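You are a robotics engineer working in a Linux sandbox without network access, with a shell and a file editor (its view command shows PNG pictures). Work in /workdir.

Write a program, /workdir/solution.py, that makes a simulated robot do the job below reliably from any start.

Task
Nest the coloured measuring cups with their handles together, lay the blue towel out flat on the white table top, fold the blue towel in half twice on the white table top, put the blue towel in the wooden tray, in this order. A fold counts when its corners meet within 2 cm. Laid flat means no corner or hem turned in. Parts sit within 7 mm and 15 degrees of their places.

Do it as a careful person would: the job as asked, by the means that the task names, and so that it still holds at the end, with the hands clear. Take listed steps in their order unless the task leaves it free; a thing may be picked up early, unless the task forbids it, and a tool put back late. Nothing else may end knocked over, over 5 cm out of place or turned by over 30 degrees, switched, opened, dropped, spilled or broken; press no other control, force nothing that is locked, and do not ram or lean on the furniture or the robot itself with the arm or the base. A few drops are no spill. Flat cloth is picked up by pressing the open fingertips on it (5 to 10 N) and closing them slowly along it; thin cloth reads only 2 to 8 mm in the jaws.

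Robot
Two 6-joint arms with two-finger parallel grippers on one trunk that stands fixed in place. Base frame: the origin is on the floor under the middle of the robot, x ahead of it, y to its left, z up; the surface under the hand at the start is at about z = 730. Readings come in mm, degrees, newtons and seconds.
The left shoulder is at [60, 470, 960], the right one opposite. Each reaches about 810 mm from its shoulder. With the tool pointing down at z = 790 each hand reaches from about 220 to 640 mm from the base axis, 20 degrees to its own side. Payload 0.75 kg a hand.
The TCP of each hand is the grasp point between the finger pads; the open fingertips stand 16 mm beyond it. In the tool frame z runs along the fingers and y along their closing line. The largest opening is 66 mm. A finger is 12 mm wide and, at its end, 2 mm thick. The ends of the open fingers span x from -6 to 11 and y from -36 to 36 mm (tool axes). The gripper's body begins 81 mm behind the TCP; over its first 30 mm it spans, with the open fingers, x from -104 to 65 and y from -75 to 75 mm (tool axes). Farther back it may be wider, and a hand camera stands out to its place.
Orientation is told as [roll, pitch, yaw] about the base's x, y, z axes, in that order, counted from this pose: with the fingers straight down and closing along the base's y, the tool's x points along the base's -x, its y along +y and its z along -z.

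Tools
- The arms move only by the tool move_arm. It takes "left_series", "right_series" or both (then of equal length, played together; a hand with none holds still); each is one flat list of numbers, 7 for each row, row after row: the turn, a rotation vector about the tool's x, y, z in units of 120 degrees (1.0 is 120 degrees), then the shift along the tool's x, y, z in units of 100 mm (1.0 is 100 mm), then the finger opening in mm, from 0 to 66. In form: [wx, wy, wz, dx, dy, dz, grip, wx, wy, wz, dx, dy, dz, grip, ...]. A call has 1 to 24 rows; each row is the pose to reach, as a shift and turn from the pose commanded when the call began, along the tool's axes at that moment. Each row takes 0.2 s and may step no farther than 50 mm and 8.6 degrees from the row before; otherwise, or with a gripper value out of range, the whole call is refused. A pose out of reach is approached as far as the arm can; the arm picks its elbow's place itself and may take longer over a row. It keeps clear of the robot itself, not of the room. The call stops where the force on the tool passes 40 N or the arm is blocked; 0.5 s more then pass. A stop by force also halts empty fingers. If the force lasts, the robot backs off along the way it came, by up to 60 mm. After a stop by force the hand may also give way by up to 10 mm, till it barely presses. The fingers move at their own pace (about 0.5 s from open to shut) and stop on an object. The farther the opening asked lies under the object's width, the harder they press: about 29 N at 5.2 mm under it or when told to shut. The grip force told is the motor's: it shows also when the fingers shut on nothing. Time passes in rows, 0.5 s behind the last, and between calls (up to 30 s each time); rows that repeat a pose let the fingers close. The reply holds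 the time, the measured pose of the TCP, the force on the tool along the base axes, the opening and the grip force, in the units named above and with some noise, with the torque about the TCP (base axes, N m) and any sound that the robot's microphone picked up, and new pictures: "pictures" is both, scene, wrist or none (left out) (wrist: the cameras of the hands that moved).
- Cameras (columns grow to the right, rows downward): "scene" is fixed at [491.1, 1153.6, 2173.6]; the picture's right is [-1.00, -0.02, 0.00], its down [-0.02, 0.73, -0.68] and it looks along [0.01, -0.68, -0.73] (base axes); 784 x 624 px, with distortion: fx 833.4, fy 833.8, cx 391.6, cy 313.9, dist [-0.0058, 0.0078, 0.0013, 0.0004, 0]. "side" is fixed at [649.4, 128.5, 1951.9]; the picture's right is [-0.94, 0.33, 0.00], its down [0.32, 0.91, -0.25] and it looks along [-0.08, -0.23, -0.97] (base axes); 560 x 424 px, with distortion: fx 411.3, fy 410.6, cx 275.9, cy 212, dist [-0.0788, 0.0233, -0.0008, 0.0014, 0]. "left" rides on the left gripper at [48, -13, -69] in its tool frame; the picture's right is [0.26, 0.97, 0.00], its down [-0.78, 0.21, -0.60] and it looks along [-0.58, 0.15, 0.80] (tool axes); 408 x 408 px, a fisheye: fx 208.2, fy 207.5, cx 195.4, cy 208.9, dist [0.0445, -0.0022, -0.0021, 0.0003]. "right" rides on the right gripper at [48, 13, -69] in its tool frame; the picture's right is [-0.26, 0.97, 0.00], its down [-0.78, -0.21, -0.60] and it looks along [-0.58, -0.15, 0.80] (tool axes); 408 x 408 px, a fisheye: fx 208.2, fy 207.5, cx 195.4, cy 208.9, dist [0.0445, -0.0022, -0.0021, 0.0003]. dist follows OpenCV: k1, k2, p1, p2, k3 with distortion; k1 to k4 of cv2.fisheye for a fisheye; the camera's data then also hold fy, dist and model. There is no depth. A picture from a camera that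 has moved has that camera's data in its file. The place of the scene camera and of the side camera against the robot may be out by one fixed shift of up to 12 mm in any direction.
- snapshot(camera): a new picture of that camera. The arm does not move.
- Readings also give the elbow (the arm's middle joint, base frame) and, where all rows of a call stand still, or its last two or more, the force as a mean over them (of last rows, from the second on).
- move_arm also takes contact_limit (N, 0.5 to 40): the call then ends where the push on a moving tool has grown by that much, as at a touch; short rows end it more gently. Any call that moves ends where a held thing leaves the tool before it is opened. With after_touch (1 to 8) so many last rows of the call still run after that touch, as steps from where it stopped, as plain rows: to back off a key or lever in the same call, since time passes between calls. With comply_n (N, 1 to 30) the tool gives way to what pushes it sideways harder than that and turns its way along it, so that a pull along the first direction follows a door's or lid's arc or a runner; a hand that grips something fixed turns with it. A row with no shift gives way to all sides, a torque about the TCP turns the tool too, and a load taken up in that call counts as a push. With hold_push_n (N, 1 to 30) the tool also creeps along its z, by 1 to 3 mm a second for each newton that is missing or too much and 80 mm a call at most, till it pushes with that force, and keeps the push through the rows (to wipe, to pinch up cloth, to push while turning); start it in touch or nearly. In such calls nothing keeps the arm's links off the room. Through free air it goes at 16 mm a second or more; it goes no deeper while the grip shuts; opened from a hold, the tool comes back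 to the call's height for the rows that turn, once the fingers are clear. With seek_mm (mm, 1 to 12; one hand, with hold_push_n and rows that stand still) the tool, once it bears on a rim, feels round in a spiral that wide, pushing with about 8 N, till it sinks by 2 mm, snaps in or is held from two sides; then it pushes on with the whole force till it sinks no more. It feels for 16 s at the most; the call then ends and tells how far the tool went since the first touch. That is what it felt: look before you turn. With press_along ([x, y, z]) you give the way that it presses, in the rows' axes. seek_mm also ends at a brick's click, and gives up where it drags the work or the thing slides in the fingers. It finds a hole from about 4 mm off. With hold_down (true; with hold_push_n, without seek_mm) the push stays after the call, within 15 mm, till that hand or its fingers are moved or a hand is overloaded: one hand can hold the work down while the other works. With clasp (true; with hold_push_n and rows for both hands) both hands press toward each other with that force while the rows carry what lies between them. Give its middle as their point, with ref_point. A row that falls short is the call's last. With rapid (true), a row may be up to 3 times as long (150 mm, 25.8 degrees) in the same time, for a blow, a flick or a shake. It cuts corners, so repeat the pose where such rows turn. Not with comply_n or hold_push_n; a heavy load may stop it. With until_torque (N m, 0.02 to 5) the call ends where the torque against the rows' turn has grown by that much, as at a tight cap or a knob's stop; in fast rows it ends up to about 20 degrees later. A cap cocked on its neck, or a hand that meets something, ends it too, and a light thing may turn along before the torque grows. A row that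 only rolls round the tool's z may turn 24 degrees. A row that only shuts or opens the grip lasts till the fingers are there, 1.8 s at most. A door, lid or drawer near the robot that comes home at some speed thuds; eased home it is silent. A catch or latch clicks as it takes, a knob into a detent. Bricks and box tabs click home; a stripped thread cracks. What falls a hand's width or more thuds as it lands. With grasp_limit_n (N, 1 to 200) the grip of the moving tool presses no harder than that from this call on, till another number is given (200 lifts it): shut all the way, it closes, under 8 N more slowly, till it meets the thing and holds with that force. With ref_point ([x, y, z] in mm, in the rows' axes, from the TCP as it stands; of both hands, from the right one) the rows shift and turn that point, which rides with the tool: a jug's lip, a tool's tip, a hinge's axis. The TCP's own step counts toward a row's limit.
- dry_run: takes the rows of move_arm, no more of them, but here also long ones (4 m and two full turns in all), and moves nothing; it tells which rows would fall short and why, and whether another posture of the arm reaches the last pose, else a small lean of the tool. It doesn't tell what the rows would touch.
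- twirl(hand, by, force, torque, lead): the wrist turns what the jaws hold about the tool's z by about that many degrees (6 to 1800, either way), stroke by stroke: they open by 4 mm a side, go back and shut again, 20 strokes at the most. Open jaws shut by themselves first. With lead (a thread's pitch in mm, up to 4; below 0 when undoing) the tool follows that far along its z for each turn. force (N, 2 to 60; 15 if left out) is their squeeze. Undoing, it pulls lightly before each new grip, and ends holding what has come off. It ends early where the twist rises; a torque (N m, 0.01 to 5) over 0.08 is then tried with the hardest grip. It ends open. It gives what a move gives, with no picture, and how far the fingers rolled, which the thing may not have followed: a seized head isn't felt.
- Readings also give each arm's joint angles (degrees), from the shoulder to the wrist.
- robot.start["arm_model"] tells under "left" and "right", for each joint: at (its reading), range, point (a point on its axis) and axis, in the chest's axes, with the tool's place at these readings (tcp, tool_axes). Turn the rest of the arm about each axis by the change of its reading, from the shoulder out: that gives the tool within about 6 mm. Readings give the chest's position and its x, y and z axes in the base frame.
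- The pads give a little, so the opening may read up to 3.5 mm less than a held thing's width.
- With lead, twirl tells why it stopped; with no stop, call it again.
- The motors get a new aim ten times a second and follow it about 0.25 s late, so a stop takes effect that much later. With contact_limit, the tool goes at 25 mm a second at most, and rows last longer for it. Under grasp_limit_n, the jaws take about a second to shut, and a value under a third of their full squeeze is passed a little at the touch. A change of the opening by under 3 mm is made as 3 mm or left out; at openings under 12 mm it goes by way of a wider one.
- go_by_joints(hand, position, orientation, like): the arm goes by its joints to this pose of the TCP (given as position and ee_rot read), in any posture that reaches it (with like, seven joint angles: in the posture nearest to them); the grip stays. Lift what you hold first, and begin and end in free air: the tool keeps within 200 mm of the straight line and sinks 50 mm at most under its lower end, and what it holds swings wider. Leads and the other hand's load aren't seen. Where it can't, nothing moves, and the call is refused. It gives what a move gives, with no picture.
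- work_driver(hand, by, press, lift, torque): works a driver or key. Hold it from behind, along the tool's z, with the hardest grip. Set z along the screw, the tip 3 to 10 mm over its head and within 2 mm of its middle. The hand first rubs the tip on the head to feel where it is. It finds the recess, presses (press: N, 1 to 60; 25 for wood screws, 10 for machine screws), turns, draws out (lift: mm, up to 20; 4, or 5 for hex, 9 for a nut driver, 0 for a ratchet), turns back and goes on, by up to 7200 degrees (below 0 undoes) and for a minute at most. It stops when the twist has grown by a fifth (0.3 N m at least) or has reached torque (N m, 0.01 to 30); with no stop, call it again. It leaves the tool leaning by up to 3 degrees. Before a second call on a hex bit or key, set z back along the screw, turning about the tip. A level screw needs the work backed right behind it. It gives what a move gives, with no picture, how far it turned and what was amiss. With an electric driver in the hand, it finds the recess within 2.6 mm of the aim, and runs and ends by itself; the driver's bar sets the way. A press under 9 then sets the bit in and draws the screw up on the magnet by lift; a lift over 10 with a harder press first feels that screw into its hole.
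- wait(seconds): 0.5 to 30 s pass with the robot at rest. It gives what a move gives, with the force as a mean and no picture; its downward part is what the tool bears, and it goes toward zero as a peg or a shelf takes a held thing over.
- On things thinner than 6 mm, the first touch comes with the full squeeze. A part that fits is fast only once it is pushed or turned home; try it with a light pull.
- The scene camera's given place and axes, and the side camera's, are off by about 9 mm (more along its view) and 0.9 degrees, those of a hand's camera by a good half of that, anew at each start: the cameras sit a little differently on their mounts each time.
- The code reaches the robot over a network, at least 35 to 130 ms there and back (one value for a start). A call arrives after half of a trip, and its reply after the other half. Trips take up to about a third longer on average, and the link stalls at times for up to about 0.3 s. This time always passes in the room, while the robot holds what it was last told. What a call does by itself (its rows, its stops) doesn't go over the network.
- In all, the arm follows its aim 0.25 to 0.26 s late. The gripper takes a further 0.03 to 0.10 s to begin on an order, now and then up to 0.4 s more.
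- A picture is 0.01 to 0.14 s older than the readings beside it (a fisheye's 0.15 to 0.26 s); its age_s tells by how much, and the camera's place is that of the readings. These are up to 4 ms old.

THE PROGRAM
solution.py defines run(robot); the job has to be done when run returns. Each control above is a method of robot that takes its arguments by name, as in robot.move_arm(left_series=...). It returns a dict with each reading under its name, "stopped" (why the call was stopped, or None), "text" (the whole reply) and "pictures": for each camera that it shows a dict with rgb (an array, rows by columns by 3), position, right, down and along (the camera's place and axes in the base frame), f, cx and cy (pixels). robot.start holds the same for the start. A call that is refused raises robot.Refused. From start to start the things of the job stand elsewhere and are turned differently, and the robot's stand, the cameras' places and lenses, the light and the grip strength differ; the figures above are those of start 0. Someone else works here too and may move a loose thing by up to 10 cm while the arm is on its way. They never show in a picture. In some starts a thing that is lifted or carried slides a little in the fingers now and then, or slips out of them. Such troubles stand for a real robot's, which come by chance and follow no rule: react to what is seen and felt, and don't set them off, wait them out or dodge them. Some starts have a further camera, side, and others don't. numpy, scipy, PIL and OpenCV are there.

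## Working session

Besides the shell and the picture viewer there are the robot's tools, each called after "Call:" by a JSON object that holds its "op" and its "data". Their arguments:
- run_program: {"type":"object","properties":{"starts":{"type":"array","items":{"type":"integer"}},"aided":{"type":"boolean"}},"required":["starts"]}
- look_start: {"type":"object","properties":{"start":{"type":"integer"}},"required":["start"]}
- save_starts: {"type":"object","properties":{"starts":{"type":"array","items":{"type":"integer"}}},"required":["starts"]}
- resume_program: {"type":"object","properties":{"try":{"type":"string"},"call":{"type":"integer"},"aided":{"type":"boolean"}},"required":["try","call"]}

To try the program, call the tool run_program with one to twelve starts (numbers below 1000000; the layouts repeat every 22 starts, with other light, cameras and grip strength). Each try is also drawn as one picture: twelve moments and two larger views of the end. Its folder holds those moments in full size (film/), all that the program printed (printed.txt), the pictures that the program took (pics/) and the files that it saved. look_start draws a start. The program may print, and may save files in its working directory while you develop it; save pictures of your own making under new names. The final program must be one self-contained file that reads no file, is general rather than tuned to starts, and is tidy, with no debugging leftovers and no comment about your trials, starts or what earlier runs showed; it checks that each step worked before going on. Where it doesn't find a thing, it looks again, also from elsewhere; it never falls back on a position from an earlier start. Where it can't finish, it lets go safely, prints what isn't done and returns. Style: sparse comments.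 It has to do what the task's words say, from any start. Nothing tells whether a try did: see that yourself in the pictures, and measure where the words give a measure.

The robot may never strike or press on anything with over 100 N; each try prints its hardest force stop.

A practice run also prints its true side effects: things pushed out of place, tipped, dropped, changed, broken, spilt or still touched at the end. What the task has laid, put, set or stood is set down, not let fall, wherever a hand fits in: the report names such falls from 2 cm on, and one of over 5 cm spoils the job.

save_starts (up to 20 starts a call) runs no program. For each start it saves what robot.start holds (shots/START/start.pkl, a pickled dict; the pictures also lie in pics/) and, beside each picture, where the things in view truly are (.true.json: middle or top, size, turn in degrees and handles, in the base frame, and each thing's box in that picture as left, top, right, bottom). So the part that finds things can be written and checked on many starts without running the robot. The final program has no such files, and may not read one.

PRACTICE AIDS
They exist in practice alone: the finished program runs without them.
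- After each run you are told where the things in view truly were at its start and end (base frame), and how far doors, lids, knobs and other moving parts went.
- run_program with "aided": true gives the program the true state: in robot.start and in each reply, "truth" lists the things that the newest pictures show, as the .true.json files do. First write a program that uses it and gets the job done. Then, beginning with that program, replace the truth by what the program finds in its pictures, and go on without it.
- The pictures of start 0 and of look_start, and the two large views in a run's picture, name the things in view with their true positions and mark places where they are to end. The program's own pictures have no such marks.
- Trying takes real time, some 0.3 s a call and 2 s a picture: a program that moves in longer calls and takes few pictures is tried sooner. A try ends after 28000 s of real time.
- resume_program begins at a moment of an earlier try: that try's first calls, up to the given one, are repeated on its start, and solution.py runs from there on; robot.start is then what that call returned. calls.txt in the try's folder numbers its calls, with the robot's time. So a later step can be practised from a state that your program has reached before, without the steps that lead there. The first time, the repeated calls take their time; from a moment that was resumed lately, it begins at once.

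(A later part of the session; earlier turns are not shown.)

Call:
{"op": "run_program", "data": {"starts": [0,1,2,3,4,5,6,7,10,13,16,17], "aided": true}}

```text
start 0: the program ran to its end; ended at 1359 s after 741 calls; force stops 0; side effects: none; picture: runs/044_start0/film.png
truly, at the start (base frame, mm): plastic measure middle [636.0, 111.0, 753.0], turned 6.0 degrees; plastic measure middle [681.0, -105.0, 753.0], turned 37.0 degrees; plastic measure middle [308.0, 231.0, 753.0], turned -155.0 degrees; plastic measure middle [350.0, 98.0, 752.0], turned 174.0 degrees; plastic measure middle [545.0, 270.0, 752.0], turned 146.0 degrees; plastic measure middle [519.0, -9.0, 752.0], turned -3.0 degrees; plastic measure middle [337.0, -41.0, 751.0], turned 172.0 degrees; blue towel middle [505.0, -223.0, 758.0], its own corners [[544.0, -225.0, 731.0], [477.0, -349.0, 731.0], [553.0, -265.0, 731.0], [487.0, -93.0, 731.0]], 18% lying open; white table top top [595.0, -190.0, 730.0], turned 90.0 degrees; wooden tray top [555.0, -499.0, 736.0], turned -93.0 degrees
truly, at the end (base frame, mm): plastic measure middle [543.0, 237.0, 753.0], turned 2.0 degrees; plastic measure middle [543.0, 238.0, 757.0], turned 1.0 degrees; plastic measure middle [543.0, 236.0, 761.0], turned 0.0 degrees; plastic measure middle [543.0, 234.0, 764.0], turned 3.0 degrees; plastic measure middle [543.0, 231.0, 768.0], turned 2.0 degrees; plastic measure middle [543.0, 228.0, 771.0], turned -2.0 degrees; plastic measure middle [542.0, 229.0, 775.0], turned -4.0 degrees; blue towel middle [533.0, -93.0, 745.0], its own corners [[506.0, -286.0, 731.0], [516.0, 67.0, 731.0], [521.0, 91.0, 742.0], [551.0, -141.0, 764.0]], 27% lying open; white table top top [595.0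, -190.0, 730.0], turned 90.0 degrees; wooden tray top [555.0, -499.0, 736.0], turned -93.0 degrees; wooden tray middle [555.0, -499.0, 745.0], turned -93.0 degrees
1], [580, 80, 744], [528, 111, 756], [503, -125, 746]]
   hem [ 514.6 -268. ] [615.5 118. ] 0.64 False True
   hem [ 514.6 -268. ] [524.8 105. ] 0.27 False True
   hem [615.5 118. ] [ 514.6 -268. ] 0.35 True False
   hem [524.8 105. ] [ 514.6 -268. ] 0.65 True False
   pinched [('left', array([551.,  83., 732.]), 3.6), ('right', array([ 514., -224.,  730.]), 3.4)]
   lay away [440. -80. 730.] -4 307 dict_values([-42.821403617818376, -272.01690891609115])
   box [411.  151.8 289.4  86.5] 25.9 [0.46, 0.6, 0.21, 0.51]
state None 0.27 1265.5 697 open 0.27 top 780.0 sides (373, 58, 228, 144) diag (370, 234) [[541, -262, 733], [591, 108, 732], [539, 107, 758], [551, -121, 759]]
   hem [638.7  67.7] [ 500.  -260.5] 0.28 False True
   hem [544.2 112.4] [ 500.  -260.5] 0.56 False True
   hem [ 500.  -260.5] [638.7  67.7] 0.5 True False
   hem [ 500.  -260.5] [544.2 112.4] 0.08 True False
   pinched [('left', array([606.,  58., 733.]), 8.3), ('right', array([ 524., -236.,  730.]), 3.4)]
   lay away [440. -80. 730.] -4 295 dict_values([-173.9768598979681, 64.03668787665006])
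   box [421.5 155.6 301.2 104.7] 25.9 [0.91, 0.69, 0.25, 0.64]
state None 0.31 1302.2 715 open 0.31 top 775.0 sides (344, 57, 243, 140) diag (377, 209) [[562, -260, 731], [511, 80, 731], [465, 104, 755], [551, -123, 759]]
   hem [ 535.9 -280.1] [583.   59.8] 0.57 False False
   hem [ 535.9 -280.1] [553.5 100.4] 0.59 False False
   hem [ 535.9 -280.1] [462. 107.] 0.21 False True
   hem [583.   59.8] [ 535.9 -280.1] 0.2 False False
   hem [553.5 100.4] [ 535.9 -280.1] 0.36 False False
   hem [462. 107.] [ 535.9 -280.1] 0.64 True False
   pinched [('left', array([536.,  71., 733.]), 4.7), ('right', array([ 538., -233.,  730.]), 2.3)]
   lay away [440. -80. 730.] -4 302 dict_values([-92.76335717381905, 86.04665896251566])
   box [394.6  93.7 354.4 102.6] 29.8 [0.73, 0.72, 0.71, 0.7]
state None 0.28 1333.2 732 open 0.29 top 778.0 sides (362, 39, 249, 143) diag (383, 224) [[555, -277, 735], [534, 84, 731], [499, 102, 731], [568, -136, 758]]
   hem [ 540. -284.] [582.8  92.4] 0.64 False False
   hem [ 540. -284.] [492.2 106.4] 0.22 False False
   hem [582.8  92.4] [ 540. -284.] 0.23 False False
   hem [492.2 106.4] [ 540. -284.] 0.55 False False
   pinched [('left', array([559.,  68., 733.]), 4.7), ('right', array([ 539., -226.,  730.]), 3.1)]
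   lay away [440. -80. 730.] -4 287 dict_values([-162.76501135838964, -266.3355162149622])
FAILED the towel is not folded in the tray
wall 3714 pics 150 sim 1359

start 1: the program ran to its end; ended at 1457 s after 796 calls; force stops 0; side effects: none; picture: runs/044_start1/film.png
truly, at the start (base frame, mm): plastic measure middle [562.0, 172.0, 753.0], turned 1.0 degrees; plastic measure middle [588.0, -56.0, 753.0], turned -36.0 degrees; plastic measure middle [315.0, 281.0, 753.0], turned -166.0 degrees; plastic measure middle [297.0, 159.0, 752.0], turned -167.0 degrees; plastic measure middle [556.0, 286.0, 752.0], turned 0.0 degrees; plastic measure middle [425.0, 26.0, 752.0], turned -162.0 degrees; plastic measure middle [309.0, -50.0, 751.0], turned -97.0 degrees; blue towel middle [446.0, -221.0, 761.0], its own corners [[499.0, -212.0, 731.0], [408.0, -329.0, 731.0], [486.0, -277.0, 738.0], [429.0, -83.0, 731.0]], 19% lying open; white table top top [545.0, -140.0, 730.0], turned 90.0 degrees; wooden tray top [493.0, -441.0, 736.0], turned -82.0 degrees
truly, at the end (base frame, mm): plastic measure middle [485.0, 288.0, 753.0], turned 2.0 degrees; plastic measure middle [485.0, 289.0, 757.0], turned 4.0 degrees; plastic measure middle [485.0, 288.0, 761.0], turned 3.0 degrees; plastic measure middle [486.0, 286.0, 764.0], turned 4.0 degrees; plastic measure middle [487.0, 288.0, 768.0], turned 4.0 degrees; plastic measure middle [485.0, 287.0, 771.0], turned 2.0 degrees; plastic measure middle [486.0, 288.0, 775.0], turned 2.0 degrees; blue towel middle [427.0, -45.0, 739.0], its own corners [[466.0, -258.0, 742.0], [338.0, 54.0, 731.0], [494.0, 185.0, 740.0], [283.0, -144.0, 731.0]], 49% lying open; white table top top [545.0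, -140.0, 730.0], turned 90.0 degrees; wooden tray top [493.0, -441.0, 736.0], turned -82.0 degrees; wooden tray middle [493.0, -441.0, 745.0], turned -82.0 degrees
l slipped
   box [248.7 133.3 180.7 171.1] 23.1 [0.31, 0.44, 0.56, 0.49]
state None 0.25 1071.0 619 open 0.25 top 798.0 sides (118, 133, 142, 157) diag (21, 255) [[296, 123, 731], [259, 235, 731], [307, 112, 745], [434, 49, 736]]
   pinched [('right', array([407.,  52., 733.]), 2.8)]
   trailed [ 401.6 -117.4  730. ] 78 2 -114 span 301
   box [302.6 132.4 138.4 153.1] 37.1 [0.25, 0.64, 0.51, 0.41]
state None 0.2 1124.2 644 open 0.21 top 808.0 sides (258, 66, 181, 115) diag (219, 191) [[322, -349, 738], [396, -102, 746], [339, -131, 731], [419, -291, 758]]
   pinched [('right', array([ 385., -151.,  730.]), 2.2)]
the towel's lowest corner is not to be seen
   box [158.6 208.  292.8 213.8] 21.3 [0.73, 0.54, 0.59, 0.38]
state None 0.32 1179.8 669 open 0.33 top 775.0 sides (101, 17, 250, 198) diag (113, 235) [[312, -169, 731], [363, -256, 741], [361, -271, 734], [465, -44, 743]]
   pinched [('right', array([430., -72., 730.]), 4.0)]
   trailed [364.  -21.3 730. ] 46 14 -79 span 369
   box [241.6 129.3 198.6 335. ] 29.4 [0.29, 0.59, 0.55, 0.35]
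state None 0.3 1234.2 694 open 0.31 top 779.0 sides (237, 149, 83, 76) diag (118, 228) [[424, -269, 743], [364, -40, 731], [340, -186, 745], [352, -265, 766]]
   pinched [('right', array([373., -64., 730.]), 3.4)]
   trailed [ 307.6 -106.8  730. ] 125 1 -60 span 308
   box [189.  141.  270.9 176.5] 20.4 [0.66, 0.39, 0.53, 0.47]
state None 0.26 1286.9 719 open 0.26 top 774.0 sides (165, 54, 243, 97) diag (214, 202) [[318, -88, 731], [333, -251, 748], [348, -300, 731], [412, -66, 731]]
STOP stopped in row 11 (right hand): the held thing left the tool
   pinched [('right', array([411., -81., 730.]), 1.6)]
   trailed [323.5 -48.3 730. ] 54 18 -75 span 351
   box [302.  234.5 154.9 159.3] 27.5 [0.71, 0.68, 0.6, 0.41]
state None 0.32 1342.9 748 open 0.32 top 777.0 sides (184, 125, 136, 96) diag (69, 207) [[379, -241, 731], [322, -66, 731], [386, -173, 739], [291, -269, 756]]
   pinched [('right', array([332., -86., 730.]), 4.0)]
   trailed [355.3 -83.8 730. ] 138 1 -89 span 324
   box [236.1 176.  174.9 118.6] 14.9 [0.69, 0.68, 0.49, 0.69]
state None 0.24 1393.5 773 open 0.25 top 787.0 sides (176, 48, 167, 28) diag (182, 156) [[371, -77, 731], [352, -249, 762], [310, -248, 738], [387, -100, 731]]
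   pinched [('right', array([ 379., -123.,  730.]), 1.6)]
   trailed [374.4  12.  730. ] 58 15 -123 span 414
   pinched [('left', array([352., -23., 730.]), 2.5)]
FAILED the towel is not folded in the tray
wall 3982 pics 136 sim 1457

start 2: the program ran to its end; ended at 1272 s after 741 calls; force stops 0; side effects: none; picture: runs/044_start2/film.png
truly, at the start (base frame, mm): plastic measure middle [507.0, 167.0, 753.0], turned -7.0 degrees; plastic measure middle [549.0, -22.0, 753.0], turned 13.0 degrees; plastic measure middle [387.0, 332.0, 753.0], turned 59.0 degrees; plastic measure middle [316.0, 174.0, 752.0], turned 150.0 degrees; plastic measure middle [666.0, 244.0, 752.0], turned 97.0 degrees; plastic measure middle [394.0, 38.0, 752.0], turned -157.0 degrees; plastic measure middle [284.0, 15.0, 751.0], turned -67.0 degrees; blue towel middle [430.0, -224.0, 759.0], its own corners [[491.0, -216.0, 733.0], [394.0, -338.0, 731.0], [469.0, -304.0, 767.0], [406.0, -92.0, 731.0]], 19% lying open; white table top top [545.0, -140.0, 730.0], turned 90.0 degrees; wooden tray top [526.0, -454.0, 736.0], turned -91.0 degrees
truly, at the end (base frame, mm): plastic measure middle [416.0, 293.0, 753.0], turned 0.0 degrees; plastic measure middle [418.0, 292.0, 757.0], turned 0.0 degrees; plastic measure middle [416.0, 291.0, 761.0], turned 0.0 degrees; plastic measure middle [416.0, 287.0, 764.0], turned 0.0 degrees; plastic measure middle [415.0, 286.0, 768.0], turned -2.0 degrees; plastic measure middle [415.0, 288.0, 771.0], turned -2.0 degrees; plastic measure middle [417.0, 293.0, 775.0], turned 1.0 degrees; blue towel middle [445.0, -50.0, 739.0], its own corners [[469.0, -202.0, 739.0], [522.0, 147.0, 752.0], [317.0, 86.0, 731.0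], [405.0, -172.0, 731.0]], 55% lying open; white table top top [545.0, -140.0, 730.0], turned 90.0 degrees; wooden tray top [526.0, -454.0, 736.0], turned -91.0 degrees; wooden tray middle [526.0, -454.0, 745.0], turned -91.0 degrees
128, 741], [264, 85, 733], [512, -163, 731]]
   hem [ 501.6 -245.1] [493.2 120.2] 0.68 True True
   hem [ 501.6 -245.1] [261.9  82.5] 0.34 True True
   hem [ 537.  -182.4] [261.9  82.5] 0.3 False True
   hem [493.2 120.2] [ 501.6 -245.1] 0.06 True True
   hem [493.2 120.2] [ 449.6 -213.4] 0.35 True False
   hem [261.9  82.5] [ 501.6 -245.1] 0.37 True True
   hem [261.9  82.5] [ 537.  -182.4] 0.24 True False
   hem [261.9  82.5] [ 449.6 -213.4] 0.46 True False
   hem [ 449.6 -213.4] [493.2 120.2] 0.64 False True
   hem [ 449.6 -213.4] [261.9  82.5] 0.23 False True
   pinched [('left', array([476.,  91., 730.]), 2.3), ('right', array([ 494., -212.,  730.]), 3.0)]
   lay away [390. -55. 730.] 0 335 dict_values([-121.9071195950621, -258.4983722969846])
   box [332.6 133.  388.9 261.8] 43.8 [0.91, 0.89, 0.77, 0.65]
state None 0.54 1215.8 715 open 0.55 top 781.0 sides (366, 250, 344, 51) diag (358, 322) [[457, -210, 731], [539, 146, 751], [292, 108, 735], [491, -172, 731]]
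   hem [ 501.9 -248.6] [540.2 142.9] 0.71 True True
   hem [ 501.9 -248.6] [292.5 104.9] 0.45 True True
   hem [540.2 142.9] [ 501.9 -248.6] 0.05 True True
   hem [540.2 142.9] [ 454.3 -228.9] 0.4 True False
   hem [292.5 104.9] [ 501.9 -248.6] 0.46 True True
   hem [292.5 104.9] [ 454.3 -228.9] 0.68 True False
   hem [ 454.3 -228.9] [540.2 142.9] 0.53 False True
   hem [ 454.3 -228.9] [292.5 104.9] 0.3 False True
   pinched [('left', array([516., 115., 730.]), 2.3), ('right', array([ 488., -217.,  730.]), 3.0)]
   lay away [390. -55. 730.] 0 343 dict_values([-125.41152180439934, -240.93270318580971])
   box [312.7 189.5 377.9 242. ] 34.5 [0.79, 0.87, 0.43, 0.7]
state None 0.58 1247.4 732 open 0.6 top 766.0 sides (372, 221, 396, 67) diag (383, 417) [[462, -222, 731], [542, 140, 757], [322, 135, 733], [403, -253, 738]]
   hem [ 523.3 -253.1] [535.  124.6] 0.66 False True
   hem [ 523.3 -253.1] [314.8 124. ] 0.38 False False
   hem [535.  124.6] [ 523.3 -253.1] 0.0 True False
   hem [535.  124.6] [ 399.5 -252.1] 0.5 True False
   hem [314.8 124. ] [ 523.3 -253.1] 0.26 False False
   hem [314.8 124. ] [ 399.5 -252.1] 0.72 False False
   hem [ 399.5 -252.1] [535.  124.6] 0.42 False True
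   hem [ 399.5 -252.1] [314.8 124. ] 0.47 False False
   pinched [('left', array([510., 101., 731.]), 3.0), ('right', array([ 493., -218.,  730.]), 4.2)]
   lay away [390. -55. 730.] 0 298 dict_values([-144.69154648235917, -227.39641674491764])
FAILED the towel is not folded in the tray
wall 2928 pics 131 sim 1272

start 3: the program ran to its end; ended at 1441 s after 820 calls; force stops 0; side effects: none; picture: runs/044_start3/film.png
truly, at the start (base frame, mm): plastic measure middle [592.0, 128.0, 753.0], turned 1.0 degrees; plastic measure middle [626.0, -2.0, 753.0], turned 3.0 degrees; plastic measure middle [421.0, 209.0, 753.0], turned -175.0 degrees; plastic measure middle [406.0, 92.0, 752.0], turned -167.0 degrees; plastic measure middle [699.0, 264.0, 752.0], turned 150.0 degrees; plastic measure middle [444.0, -9.0, 752.0], turned 8.0 degrees; plastic measure middle [330.0, -128.0, 751.0], turned -80.0 degrees; blue towel middle [453.0, -268.0, 761.0], its own corners [[500.0, -259.0, 731.0], [437.0, -385.0, 731.0], [483.0, -346.0, 794.0], [438.0, -138.0, 731.0]], 18% lying open; white table top top [595.0, -190.0, 730.0], turned 90.0 degrees; wooden tray top [548.0, -504.0, 736.0], turned -93.0 degrees; wooden tray middle [548.0, -504.0, 745.0], turned -93.0 degrees
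truly, at the end (base frame, mm): plastic measure middle [339.0, 231.0, 753.0], turned 1.0 degrees; plastic measure middle [341.0, 230.0, 757.0], turned 1.0 degrees; plastic measure middle [340.0, 231.0, 761.0], turned 1.0 degrees; plastic measure middle [339.0, 228.0, 764.0], turned 1.0 degrees; plastic measure middle [341.0, 230.0, 768.0], turned 2.0 degrees; plastic measure middle [342.0, 229.0, 771.0], turned 2.0 degrees; plastic measure middle [340.0, 232.0, 775.0], turned 1.0 degrees; blue towel middle [376.0, -207.0, 747.0], its own corners [[294.0, -306.0, 744.0], [423.0, 3.0, 743.0], [348.0, -100.0, 762.0], [329.0, -265.0, 769.0]], 29% lying open; white table top top [595.0, -190.0, 730.0], turned 90.0 degrees; wooden tray top [548.0, -504.0, 736.0], turned -93.0 degrees; wooden tray middle [548.0, -504.0, 745.0], turned -93.0 degrees
rray([ 519., -267.,  730.]), 3.2)]
   lay away [430. -85. 730.] -4 324 dict_values([-98.46824494609595, -212.47687058553316])
   box [171.5 344.4 492.  159.3] 46.5 [0.88, 0.66, 0.39, 0.67]
state None 0.45 1286.3 744 open 0.45 top 767.0 sides (421, 168, 232, 170) diag (371, 252) [[474, -311, 731], [546, 104, 739], [388, 49, 759], [513, -146, 742]]
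   hem [570.3  96.7] [ 482.8 -311.2] 0.4 True True
   hem [438.2  84.3] [ 482.8 -311.2] 0.74 False True
   hem [ 482.8 -311.2] [570.3  96.7] 0.55 True True
   hem [ 482.8 -311.2] [438.2  84.3] 0.5 True False
   pinched [('left', array([457.,  56., 731.]), 2.5), ('right', array([ 508., -289.,  730.]), 2.9)]
   lay away [430. -85. 730.] -4 335 dict_values([-66.8497903537538, 30.872347065159232])
   box [213.9 238.1 448.9 140.4] 20.0 [0.45, 0.56, 0.36, 0.55]
state None 0.33 1314.0 761 open 0.34 top 774.0 sides (371, 70, 241, 163) diag (396, 230) [[505, -272, 761], [405, 85, 747], [464, 122, 752], [525, -111, 743]]
   hem [ 575.4 -245.7] [569.4  97.1] 0.5 True False
   hem [ 575.4 -245.7] [498.2 117.4] 0.54 True False
   hem [ 575.4 -245.7] [409.5  85.7] 0.36 True True
   hem [569.4  97.1] [ 575.4 -245.7] 0.0 False True
   hem [569.4  97.1] [ 518.  -282.5] 0.13 False False
   hem [498.2 117.4] [ 575.4 -245.7] 0.1 False True
   hem [498.2 117.4] [ 518.  -282.5] 0.47 False False
   hem [409.5  85.7] [ 575.4 -245.7] 0.32 True True
   hem [409.5  85.7] [ 518.  -282.5] 0.51 True False
   hem [ 518.  -282.5] [569.4  97.1] 0.56 False False
   hem [ 518.  -282.5] [498.2 117.4] 0.45 False False
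   hem [ 518.  -282.5] [409.5  85.7] 0.12 False True
   pinched [('left', array([542.,  81., 733.]), 3.2), ('right', array([ 534., -238.,  730.]), 3.2)]
   lay away [430. -85. 730.] -4 313 dict_values([-155.84897693533463, 74.19298789523705])
   box [1752.5  704.9 1059.7  130.6] inf 
state None 0.31 1347.8 778 open 0.33 top 771.0 sides (349, 58, 226, 167) diag (374, 216) [[476, -275, 750], [433, 71, 747], [478, 98, 771], [535, -119, 740]]
   pinched [('right', array([468.,  48., 733.]), 2.2)]
   trailed [369.5 -15.1 730. ] 78 8 -91 span 390
   box [159.1 226.3 112.1 368.5] 17.7 [0.41, 0.56, 0.43, 0.53]
state None 0.25 1398.2 803 open 0.27 top 788.0 sides (167, 57, 286, 116) diag (172, 273) [[372, -128, 732], [318, -276, 786], [316, -291, 731], [380, -13, 746]]
   pinched [('right', array([371., -46., 730.]), 1.4)]
   trailed [ 348.5 -136.2  730. ] 154 1 -19 span 301
FAILED the towel is not folded in the tray
wall 4279 pics 139 sim 1441

start 4: the program ran to its end; ended at 1137 s after 686 calls; force stops 0; side effects: none; picture: runs/044_start4/film.png
truly, at the start (base frame, mm): plastic measure middle [598.0, 161.0, 753.0], turned -5.0 degrees; plastic measure middle [572.0, 6.0, 753.0], turned -18.0 degrees; plastic measure middle [305.0, 289.0, 753.0], turned 177.0 degrees; plastic measure middle [362.0, 178.0, 752.0], turned -13.0 degrees; plastic measure middle [495.0, 359.0, 752.0], turned 95.0 degrees; plastic measure middle [406.0, 36.0, 752.0], turned -167.0 degrees; plastic measure middle [260.0, -41.0, 751.0], turned -55.0 degrees; blue towel middle [419.0, -230.0, 761.0], its own corners [[473.0, -227.0, 731.0], [380.0, -337.0, 731.0], [473.0, -279.0, 796.0], [415.0, -78.0, 731.0]], 19% lying open; white table top top [545.0, -140.0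, 730.0], turned 90.0 degrees; wooden tray top [455.0, -455.0, 736.0], turned -79.0 degrees; wooden tray middle [455.0, -455.0, 745.0], turned -79.0 degrees
truly, at the end (base frame, mm): plastic measure middle [522.0, 298.0, 753.0], turned 2.0 degrees; plastic measure middle [524.0, 298.0, 757.0], turned 1.0 degrees; plastic measure middle [524.0, 298.0, 761.0], turned -1.0 degrees; plastic measure middle [525.0, 298.0, 764.0], turned 2.0 degrees; plastic measure middle [524.0, 298.0, 768.0], turned 2.0 degrees; plastic measure middle [523.0, 297.0, 771.0], turned 2.0 degrees; plastic measure middle [523.0, 296.0, 775.0], turned 3.0 degrees; blue towel middle [374.0, -274.0, 751.0], its own corners [[337.0, -158.0, 740.0], [411.0, -213.0, 736.0], [294.0, -320.0, 731.0], [318.0, -248.0, 735.0]], 18% lying open; white table top top [545.0, -140.0, 730.0], turned 90.0 degrees; wooden tray top [455.0, -455.0, 736.0], turned -79.0 degrees; wooden tray middle [455.0, -455.0, 745.0], turned -79.0 degrees
[320, -158, 753]]
   pinched [('right', array([ 343., -176.,  730.]), 1.8)]
   trailed [ 342.3 -175.8  730. ] 94 1 -86 span 244
state None 0.18 942.6 559 open 0.18 top 798.0 sides (92, 159, 76, 92) diag (168, 99) [[337, -158, 740], [411, -213, 736], [294, -320, 731], [318, -248, 735]]
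   pinched [('right', array([ 345., -205.,  730.]), 0.0)]
a pinch missed the towel
   box [167.3 158.8 130.7 149.5] 23.4 [0.48, 0.55, 0.46, 0.68]
state None 0.18 964.9 574 open 0.18 top 798.0 sides (92, 159, 76, 92) diag (168, 99) [[337, -158, 740], [411, -213, 736], [294, -320, 731], [318, -248, 735]]
   pinched [('right', array([ 345., -206.,  730.]), 0.0)]
a pinch missed the towel
state None 0.18 987.8 589 open 0.18 top 798.0 sides (92, 159, 76, 92) diag (168, 99) [[337, -158, 740], [411, -213, 736], [294, -320, 731], [318, -248, 735]]
   pinched [('right', array([ 345., -206.,  730.]), 0.0)]
a pinch missed the towel
state None 0.18 1010.1 604 open 0.18 top 798.0 sides (92, 159, 76, 92) diag (168, 99) [[337, -158, 740], [411, -213, 736], [294, -320, 731], [318, -248, 735]]
   pinched [('right', array([ 345., -205.,  730.]), 0.0)]
a pinch missed the towel
state None 0.18 1032.7 619 open 0.18 top 798.0 sides (92, 159, 76, 92) diag (168, 99) [[337, -158, 740], [411, -213, 736], [294, -320, 731], [318, -248, 735]]
   pinched [('right', array([ 345., -205.,  730.]), 0.0)]
a pinch missed the towel
state None 0.18 1054.8 634 open 0.18 top 798.0 sides (92, 159, 76, 92) diag (168, 99) [[337, -158, 740], [411, -213, 736], [294, -320, 731], [318, -248, 735]]
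   pinched [('right', array([ 345., -206.,  730.]), 0.0)]
a pinch missed the towel
   box [162.6 158.  135.8 148.3] 15.9 [0.49, 0.56, 0.43, 0.62]
state None 0.18 1077.1 649 open 0.18 top 798.0 sides (92, 159, 76, 92) diag (168, 99) [[337, -158, 740], [411, -213, 736], [294, -320, 731], [318, -248, 735]]
   pinched [('right', array([ 345., -205.,  730.]), 0.0)]
a pinch missed the towel
state None 0.18 1099.6 664 open 0.18 top 798.0 sides (92, 159, 76, 92) diag (168, 99) [[337, -158, 740], [411, -213, 736], [294, -320, 731], [318, -248, 735]]
   pinched [('right', array([ 345., -206.,  730.]), 0.0)]
a pinch missed the towel
state None 0.18 1122.4 679 open 0.18 top 798.0 sides (92, 159, 76, 92) diag (168, 99) [[337, -158, 740], [411, -213, 736], [294, -320, 731], [318, -248, 735]]
   pinched [('right', array([ 345., -205.,  730.]), 0.0)]
a pinch missed the towel
FAILED the towel is not folded in the tray
wall 3108 pics 119 sim 1137

start 5: the program ran to its end; ended at 414 s after 303 calls; force stops 0; side effects: none; picture: runs/044_start5/film.png
truly, at the start (base frame, mm): plastic measure middle [610.0, 126.0, 753.0], turned 4.0 degrees; plastic measure middle [652.0, -69.0, 753.0], turned -3.0 degrees; plastic measure middle [338.0, 254.0, 753.0], turned 88.0 degrees; plastic measure middle [422.0, 116.0, 752.0], turned -165.0 degrees; plastic measure middle [633.0, 275.0, 752.0], turned 94.0 degrees; plastic measure middle [442.0, -35.0, 752.0], turned -165.0 degrees; plastic measure middle [338.0, -59.0, 751.0], turned -91.0 degrees; blue towel middle [496.0, -261.0, 759.0], its own corners [[540.0, -259.0, 731.0], [469.0, -384.0, 731.0], [550.0, -328.0, 741.0], [471.0, -129.0, 731.0]], 18% lying open; white table top top [595.0, -190.0,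 730.0], turned 90.0 degrees; wooden tray top [451.0, -533.0, 736.0], turned -91.0 degrees; wooden tray middle [451.0, -533.0, 745.0], turned -91.0 degrees
truly, at the end (base frame, mm): plastic measure middle [385.0, 200.0, 753.0], turned 1.0 degrees; plastic measure middle [385.0, 204.0, 757.0], turned 7.0 degrees; plastic measure middle [386.0, 201.0, 761.0], turned 1.0 degrees; plastic measure middle [385.0, 201.0, 764.0], turned 2.0 degrees; plastic measure middle [385.0, 200.0, 768.0], turned -3.0 degrees; plastic measure middle [386.0, 206.0, 771.0], turned 7.0 degrees; plastic measure middle [385.0, 201.0, 775.0], turned 2.0 degrees; blue towel middle [496.0, -261.0, 759.0], its own corners [[540.0, -259.0, 731.0], [469.0, -384.0, 731.0], [550.0, -328.0, 741.0], [471.0, -129.0, 731.0]], 18% lying open; white table top top [595.0, -190.0, 730.0], turned 90.0 degrees; wooden tray top [451.0, -533.0, 736.0], turned -91.0 degrees; wooden tray middle [451.0, -533.0, 745.0], turned -91.0 degrees
left 43 [-0.5  0.8  0.3] [360. 200.]
  held 38 [ 2.7 -0.2 -5.3] [-3.4  0.2 -3.2] 1.8
  placed [ 0.8 -1.   0.4] 1.2 []
orange right 37 [-2.3 -0.6  1.2] [408.  28.]
  held 55 [ 1.7  0.7 -5.9] [ 5.5 -0.2  7.2] 2.6
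  placed [-0.5  0.8  1.7] -1.2 []
orange left 0 [1.8 2.1 1. ] nest
  held 15 [-1.4 -0.1  2.7] [-1.8  1.4  0.8] 2.0
  outer [ 0.7 -1.3  1.1] [0. 0. 0.] 1
  in [1.  0.3 1. ] [ 1.2 -1.9  1.8]
  down [0.6 0.2 0.7] [ 0.7 -0.7  3. ]
  placed [0.7 3.9 1.5] 5.7 [np.float64(3.8)]
yellow left 0 [-0.1  0.2  0.6] nest
  held 49 [ 1.6  1.7 -0.7] [-1. -0.  5.] 1.6
  outer [ 1. -2. -1.] [1.2 3.6 5.3] 8
  in [-0.3  0.8  1.2] [ 0.  -0.9  2. ]
  down [0.8 0.5 1.6] [-3.4  4.6  1.6]
  placed [0.8 0.1 1.3] 0.6 [np.float64(2.5), np.float64(1.6)]
green left 0 [-0.3  0.1  0.6] nest
  held 38 [ 1.1 -0.2 -3.8] [-0.5 -0.6 -2. ] 1.8
  outer [ 0.1  0.7 -0. ] [1.1 0.5 9.8] 1
  in [ 0.  -0.7  1.6] [ 0.8 -1.5  2.5]
  down [-0.  -0.2  1.4] [ 1.5 -2.1  2.5]
  placed [ 0.1  0.5 -0.7] 0.3 [np.float64(1.8), np.float64(1.0), np.float64(0.7)]
teal left 22 [-1.1  0.3  0.2] [506. 252.]
  held 46 [ 0.8  0.3 -3.9] [-2.5 -1.2 -3.7] 2.2
  placed [ 2.9 -0.6  0.6] -0.1 [np.float64(1.8), np.float64(1.0), np.float64(0.7)]
teal left 0 [ 0.4 -0.8  0.3] nest
  held 42 [ 0.7 -0.1 -2.9] [-0.6 -0.5 -1.6] 2.0
  outer [-0.1 -0.4  0. ] [ 0.1  0.4 13. ] 1
  in [0.9 1.3 1.2] [ 1.7 -1.4  2.9]
  down [-0.6  0.4  1.6] [ 2.6 -1.5  2.7]
  placed [1.1 2.4 0.4] -4.5 [np.float64(1.9), np.float64(1.2), np.float64(0.7), np.float64(1.1)]
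pink right 30 [-1.5 -0.8  1.5] [394.  98.]
  held 40 [ 4.1 -0.9 -0.1] [1.9 0.6 2.5] 2.4
  placed [1.8 2.3 1.7] 9.5 [np.float64(1.9), np.float64(1.2), np.float64(0.7), np.float64(1.1)]
pink left 0 [ 0.5  1.3 -0.3] nest
  held 37 [ 0.8  0.3 -2.2] [-1.2 -0.6 -0.8] 2.2
  outer [0.2 0.6 1.1] [ 1.3  2.6 18.5] -4
  in [0.5 0.3 1.2] [ 1.1 -0.5  1.9]
  down [-0.6  1.2  0.3] [0.6 0.5 2.4]
  placed [ 1.5  4.2 -1.2] 6.1 [np.float64(1.8), np.float64(1.2), np.float64(0.9), np.float64(2.2), np.float64(3.3)]
purple left 0 [ 0.6 -0.3  0.8] nest
  held 46 [ 0.8  1.  -3.7] [0.2 0.6 0.6] 2.8
  outer [ 0.2 -1.  -1. ] [ 1.6  2.9 20.7] 8
  in [ 0.9 -0.   2.2] [-0.4 -1.8  3.6]
  down [ 0.5 -0.1  0.4] [ 1.2 -0.8  2.5]
  placed [0.7 0.8 0.7] 0.2 [np.float64(2.7), np.float64(1.7), np.float64(1.3), np.float64(3.0), np.float64(3.5), np.float64(1.8)]
NESTED 291 401.6
   tray 0.71 (array([ 450., -538.]), 0)
   tray 0.7 None
   tray 0.7 None
   tray 0.7 None
FAILED the tray is not to be seen
wall 549 pics 52 sim 414

start 6: the program ran to its end; ended at 1350 s after 976 calls; force stops 0; side effects: none; picture: runs/044_start6/film.png
truly, at the start (base frame, mm): plastic measure middle [520.0, 187.0, 753.0], turned 2.0 degrees; plastic measure middle [644.0, -54.0, 753.0], turned -12.0 degrees; plastic measure middle [290.0, 296.0, 753.0], turned 106.0 degrees; plastic measure middle [330.0, 135.0, 752.0], turned -177.0 degrees; plastic measure middle [539.0, 321.0, 752.0], turned -12.0 degrees; plastic measure middle [375.0, 22.0, 752.0], turned -179.0 degrees; plastic measure middle [256.0, -59.0, 751.0], turned -8.0 degrees; blue towel middle [467.0, -225.0, 763.0], its own corners [[522.0, -235.0, 731.0], [405.0, -333.0, 731.0], [485.0, -299.0, 757.0], [450.0, -86.0, 731.0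]], 19% lying open; white table top top [545.0, -140.0, 730.0], turned 90.0 degrees; wooden tray top [414.0, -475.0, 736.0], turned -94.0 degrees
truly, at the end (base frame, mm): plastic measure middle [399.0, 303.0, 753.0], turned 62.0 degrees; plastic measure middle [399.0, 303.0, 757.0], turned 62.0 degrees; plastic measure middle [398.0, 303.0, 761.0], turned 63.0 degrees; plastic measure middle [401.0, 305.0, 764.0], turned 63.0 degrees; plastic measure middle [400.0, 304.0, 768.0], turned 63.0 degrees; plastic measure middle [400.0, 304.0, 771.0], turned 65.0 degrees; plastic measure middle [400.0, 304.0, 775.0], turned 62.0 degrees; blue towel middle [371.0, -257.0, 743.0], its own corners [[404.0, -236.0, 739.0], [394.0, -124.0, 731.0], [383.0, -172.0, 733.0], [348.0, -282.0, 753.0]], 23% lying open; white table top top [545.0, -140.0, 730.0], turned 90.0 degrees; wooden tray top [414.0, -475.0, 736.0], turned -94.0 degrees; wooden tray middle [414.0, -475.0, 745.0], turned -94.0 degrees
tate None 0.21 1126.9 834 open 0.23 top 777.0 sides (113, 49, 117, 74) diag (68, 166) [[404, -236, 739], [394, -124, 731], [383, -172, 733], [348, -282, 753]]
   pinched [('right', array([ 395., -165.,  730.]), 0.0)]
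a pinch missed the towel
state None 0.21 1149.9 849 open 0.23 top 777.0 sides (113, 49, 117, 74) diag (68, 166) [[404, -236, 739], [394, -124, 731], [383, -172, 733], [348, -282, 753]]
   pinched [('right', array([ 395., -165.,  730.]), 0.0)]
a pinch missed the towel
state None 0.21 1172.3 864 open 0.23 top 777.0 sides (113, 49, 117, 74) diag (68, 166) [[404, -236, 739], [394, -124, 731], [383, -172, 733], [348, -282, 753]]
   pinched [('right', array([ 395., -165.,  730.]), 0.0)]
a pinch missed the towel
state None 0.21 1195.1 879 open 0.23 top 777.0 sides (113, 49, 117, 74) diag (68, 166) [[404, -236, 739], [394, -124, 731], [383, -172, 733], [348, -282, 753]]
   pinched [('right', array([ 395., -165.,  730.]), 0.0)]
a pinch missed the towel
state None 0.21 1217.9 894 open 0.23 top 777.0 sides (113, 49, 117, 74) diag (68, 166) [[404, -236, 739], [394, -124, 731], [383, -172, 733], [348, -282, 753]]
   pinched [('right', array([ 395., -165.,  730.]), 0.0)]
a pinch missed the towel
state None 0.21 1241.0 909 open 0.23 top 777.0 sides (113, 49, 117, 74) diag (68, 166) [[404, -236, 739], [394, -124, 731], [383, -172, 733], [348, -282, 753]]
   pinched [('right', array([ 395., -165.,  730.]), 0.0)]
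a pinch missed the towel
state None 0.21 1264.2 924 open 0.23 top 777.0 sides (113, 49, 117, 74) diag (68, 166) [[404, -236, 739], [394, -124, 731], [383, -172, 733], [348, -282, 753]]
   pinched [('right', array([ 395., -165.,  730.]), 0.0)]
a pinch missed the towel
state None 0.21 1287.2 939 open 0.23 top 777.0 sides (113, 49, 117, 74) diag (68, 166) [[404, -236, 739], [394, -124, 731], [383, -172, 733], [348, -282, 753]]
   pinched [('right', array([ 395., -165.,  730.]), 0.0)]
a pinch missed the towel
state None 0.21 1310.3 954 open 0.23 top 777.0 sides (113, 49, 117, 74) diag (68, 166) [[404, -236, 739], [394, -124, 731], [383, -172, 733], [348, -282, 753]]
   pinched [('right', array([ 395., -165.,  730.]), 0.0)]
a pinch missed the towel
state None 0.21 1333.7 969 open 0.23 top 777.0 sides (113, 49, 117, 74) diag (68, 166) [[404, -236, 739], [394, -124, 731], [383, -172, 733], [348, -282, 753]]
   pinched [('right', array([ 395., -165.,  730.]), 0.0)]
a pinch missed the towel
FAILED the towel is not folded in the tray
wall 2413 pics 160 sim 1350

start 7: the program ran to its end; ended at 332 s after 308 calls; force stops 0; side effects: none; picture: runs/044_start7/film.png
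truly, at the start (base frame, mm): plastic measure middle [573.0, 156.0, 753.0], turned 4.0 degrees; plastic measure middle [605.0, -103.0, 753.0], turned 71.0 degrees; plastic measure middle [325.0, 277.0, 753.0], turned -171.0 degrees; plastic measure middle [347.0, 168.0, 752.0], turned -177.0 degrees; plastic measure middle [720.0, 292.0, 752.0], turned -2.0 degrees; plastic measure middle [364.0, -17.0, 752.0], turned -92.0 degrees; plastic measure middle [276.0, 47.0, 751.0], turned -48.0 degrees; blue towel middle [396.0, -190.0, 765.0], its own corners [[444.0, -178.0, 731.0], [382.0, -300.0, 731.0], [457.0, -229.0, 794.0], [344.0, -58.0, 741.0]], 19% lying open; white table top top [545.0, -140.0, 730.0], turned 90.0 degrees; wooden tray top [398.0, -456.0, 736.0], turned -89.0 degrees; wooden tray middle [398.0, -456.0, 745.0], turned -89.0 degrees
truly, at the end (base frame, mm): plastic measure middle [520.0, 281.0, 753.0], turned 0.0 degrees; plastic measure middle [249.0, -67.0, 753.0], turned -90.0 degrees; plastic measure middle [325.0, 277.0, 753.0], turned -171.0 degrees; plastic measure middle [347.0, 168.0, 752.0], turned -177.0 degrees; plastic measure middle [720.0, 292.0, 752.0], turned -2.0 degrees; plastic measure middle [364.0, -17.0, 752.0], turned -92.0 degrees; plastic measure middle [276.0, 47.0, 751.0], turned -48.0 degrees; blue towel middle [394.0, -191.0, 762.0], its own corners [[444.0, -178.0, 731.0], [382.0, -300.0, 731.0], [453.0, -228.0, 794.0], [344.0, -70.0, 731.0]], 19% lying open; white table top top [545.0, -140.0, 730.0], turned 90.0 degrees; wooden tray top [398.0, -456.0, 736.0], turned -89.0 degrees; wooden tray middle [398.0, -456.0, 745.0], turned -89.0 degrees
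ge right 22 [ 0.1  0.3 -0.1] [254. -42.]
  held 41 [ 3.6 -1.2 -2.3] [-0.7  0.6 -2.4] 1.5
  placed [-0.1 -0.8  2.2] 0.3 []
orange left 0 [-1.7 -0.6 -0.3] nest
move stopped: out of reach
orange left 0 [ 0.  -0.  -0.2] nest
move stopped: out of reach
orange left 0 [ 0.  -0.   0.4] nest
move stopped: out of reach
orange left 0 [ 0.2 -0.2 -0.2] nest
move stopped: out of reach
orange left 0 [-0.   0.3 -0.2] nest
move stopped: out of reach
orange left 0 [-0.  -0.2  0. ] nest
move stopped: out of reach
orange left 0 [-0.2  0.1  0.1] nest
move stopped: out of reach
orange left 0 [ 0.1 -0.3 -0.1] nest
move stopped: out of reach
orange left 0 [ 0.   0.3 -0. ] nest
move stopped: out of reach
orange left 0 [-0.1  0.1  0.2] nest
move stopped: out of reach
orange left 0 [ 0.1 -0.2 -0.1] nest
move stopped: out of reach
orange left 0 [-0.1  0.1 -0.1] nest
move stopped: out of reach
orange left 0 [ 0.1 -0.   0.2] nest
move stopped: out of reach
orange left 0 [-0.2 -0.1  0. ] nest
move stopped: out of reach
orange left 0 [-0.   0.  -0.3] nest
move stopped: out of reach
orange left 0 [ 0.3 -0.   0.3] nest
move stopped: out of reach
orange left 0 [ 0.   0.1 -0. ] nest
move stopped: out of reach
orange left 0 [-0.  -0.2  0. ] nest
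move stopped: out of reach
orange left 0 [-0.1  0.3  0. ] nest
move stopped: out of reach
orange left 0 [ 0.  -0.  -0.2] nest
move stopped: out of reach
orange left 0 [-0.1 -0.2 -0.2] nest
move stopped: out of reach
orange left 0 [0.3 0.2 0.1] nest
move stopped: out of reach
orange left 0 [-0.2 -0.1  0.1] nest
move stopped: out of reach
orange left 0 [ 0.2 -0.2  0.1] nest
move stopped: out of reach
orange left 0 [-0.4  0.3 -0.3] nest
move stopped: out of reach
orange left 0 [ 0.  -0.   0.1] nest
move stopped: out of reach
orange left 0 [ 0.1 -0.2  0. ] nest
move stopped: out of reach
orange left 0 [-0.  -0.  -0.1] nest
move stopped: out of reach
orange left 0 [ 0.3 -0.1  0.3] nest
move stopped: out of reach
orange left 0 [-0.3  0.2 -0.4] nest
move stopped: out of reach
orange left 0 [-0.1  0.3 -0.1] nest
move stopped: out of reach
orange left 0 [-0.  0.  0.] nest
move stopped: out of reach
orange left 0 [-0.  -0.2  0.4] nest
move stopped: out of reach
orange left 0 [ 0.3 -0.1  0. ] nest
move stopped: out of reach
orange left 0 [-0.1  0.6 -0.1] nest
move stopped: out of reach
orange left 0 [-0.3 -0.5  0.1] nest
move stopped: out of reach
orange left 0 [0.2 0.  0.1] nest
move stopped: out of reach
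FAILED the cups are not nested
wall 477 pics 53 sim 332

start 10: the program ran to its end; ended at 521 s after 426 calls; force stops 0; side effects: none; picture: runs/044_start10/film.png
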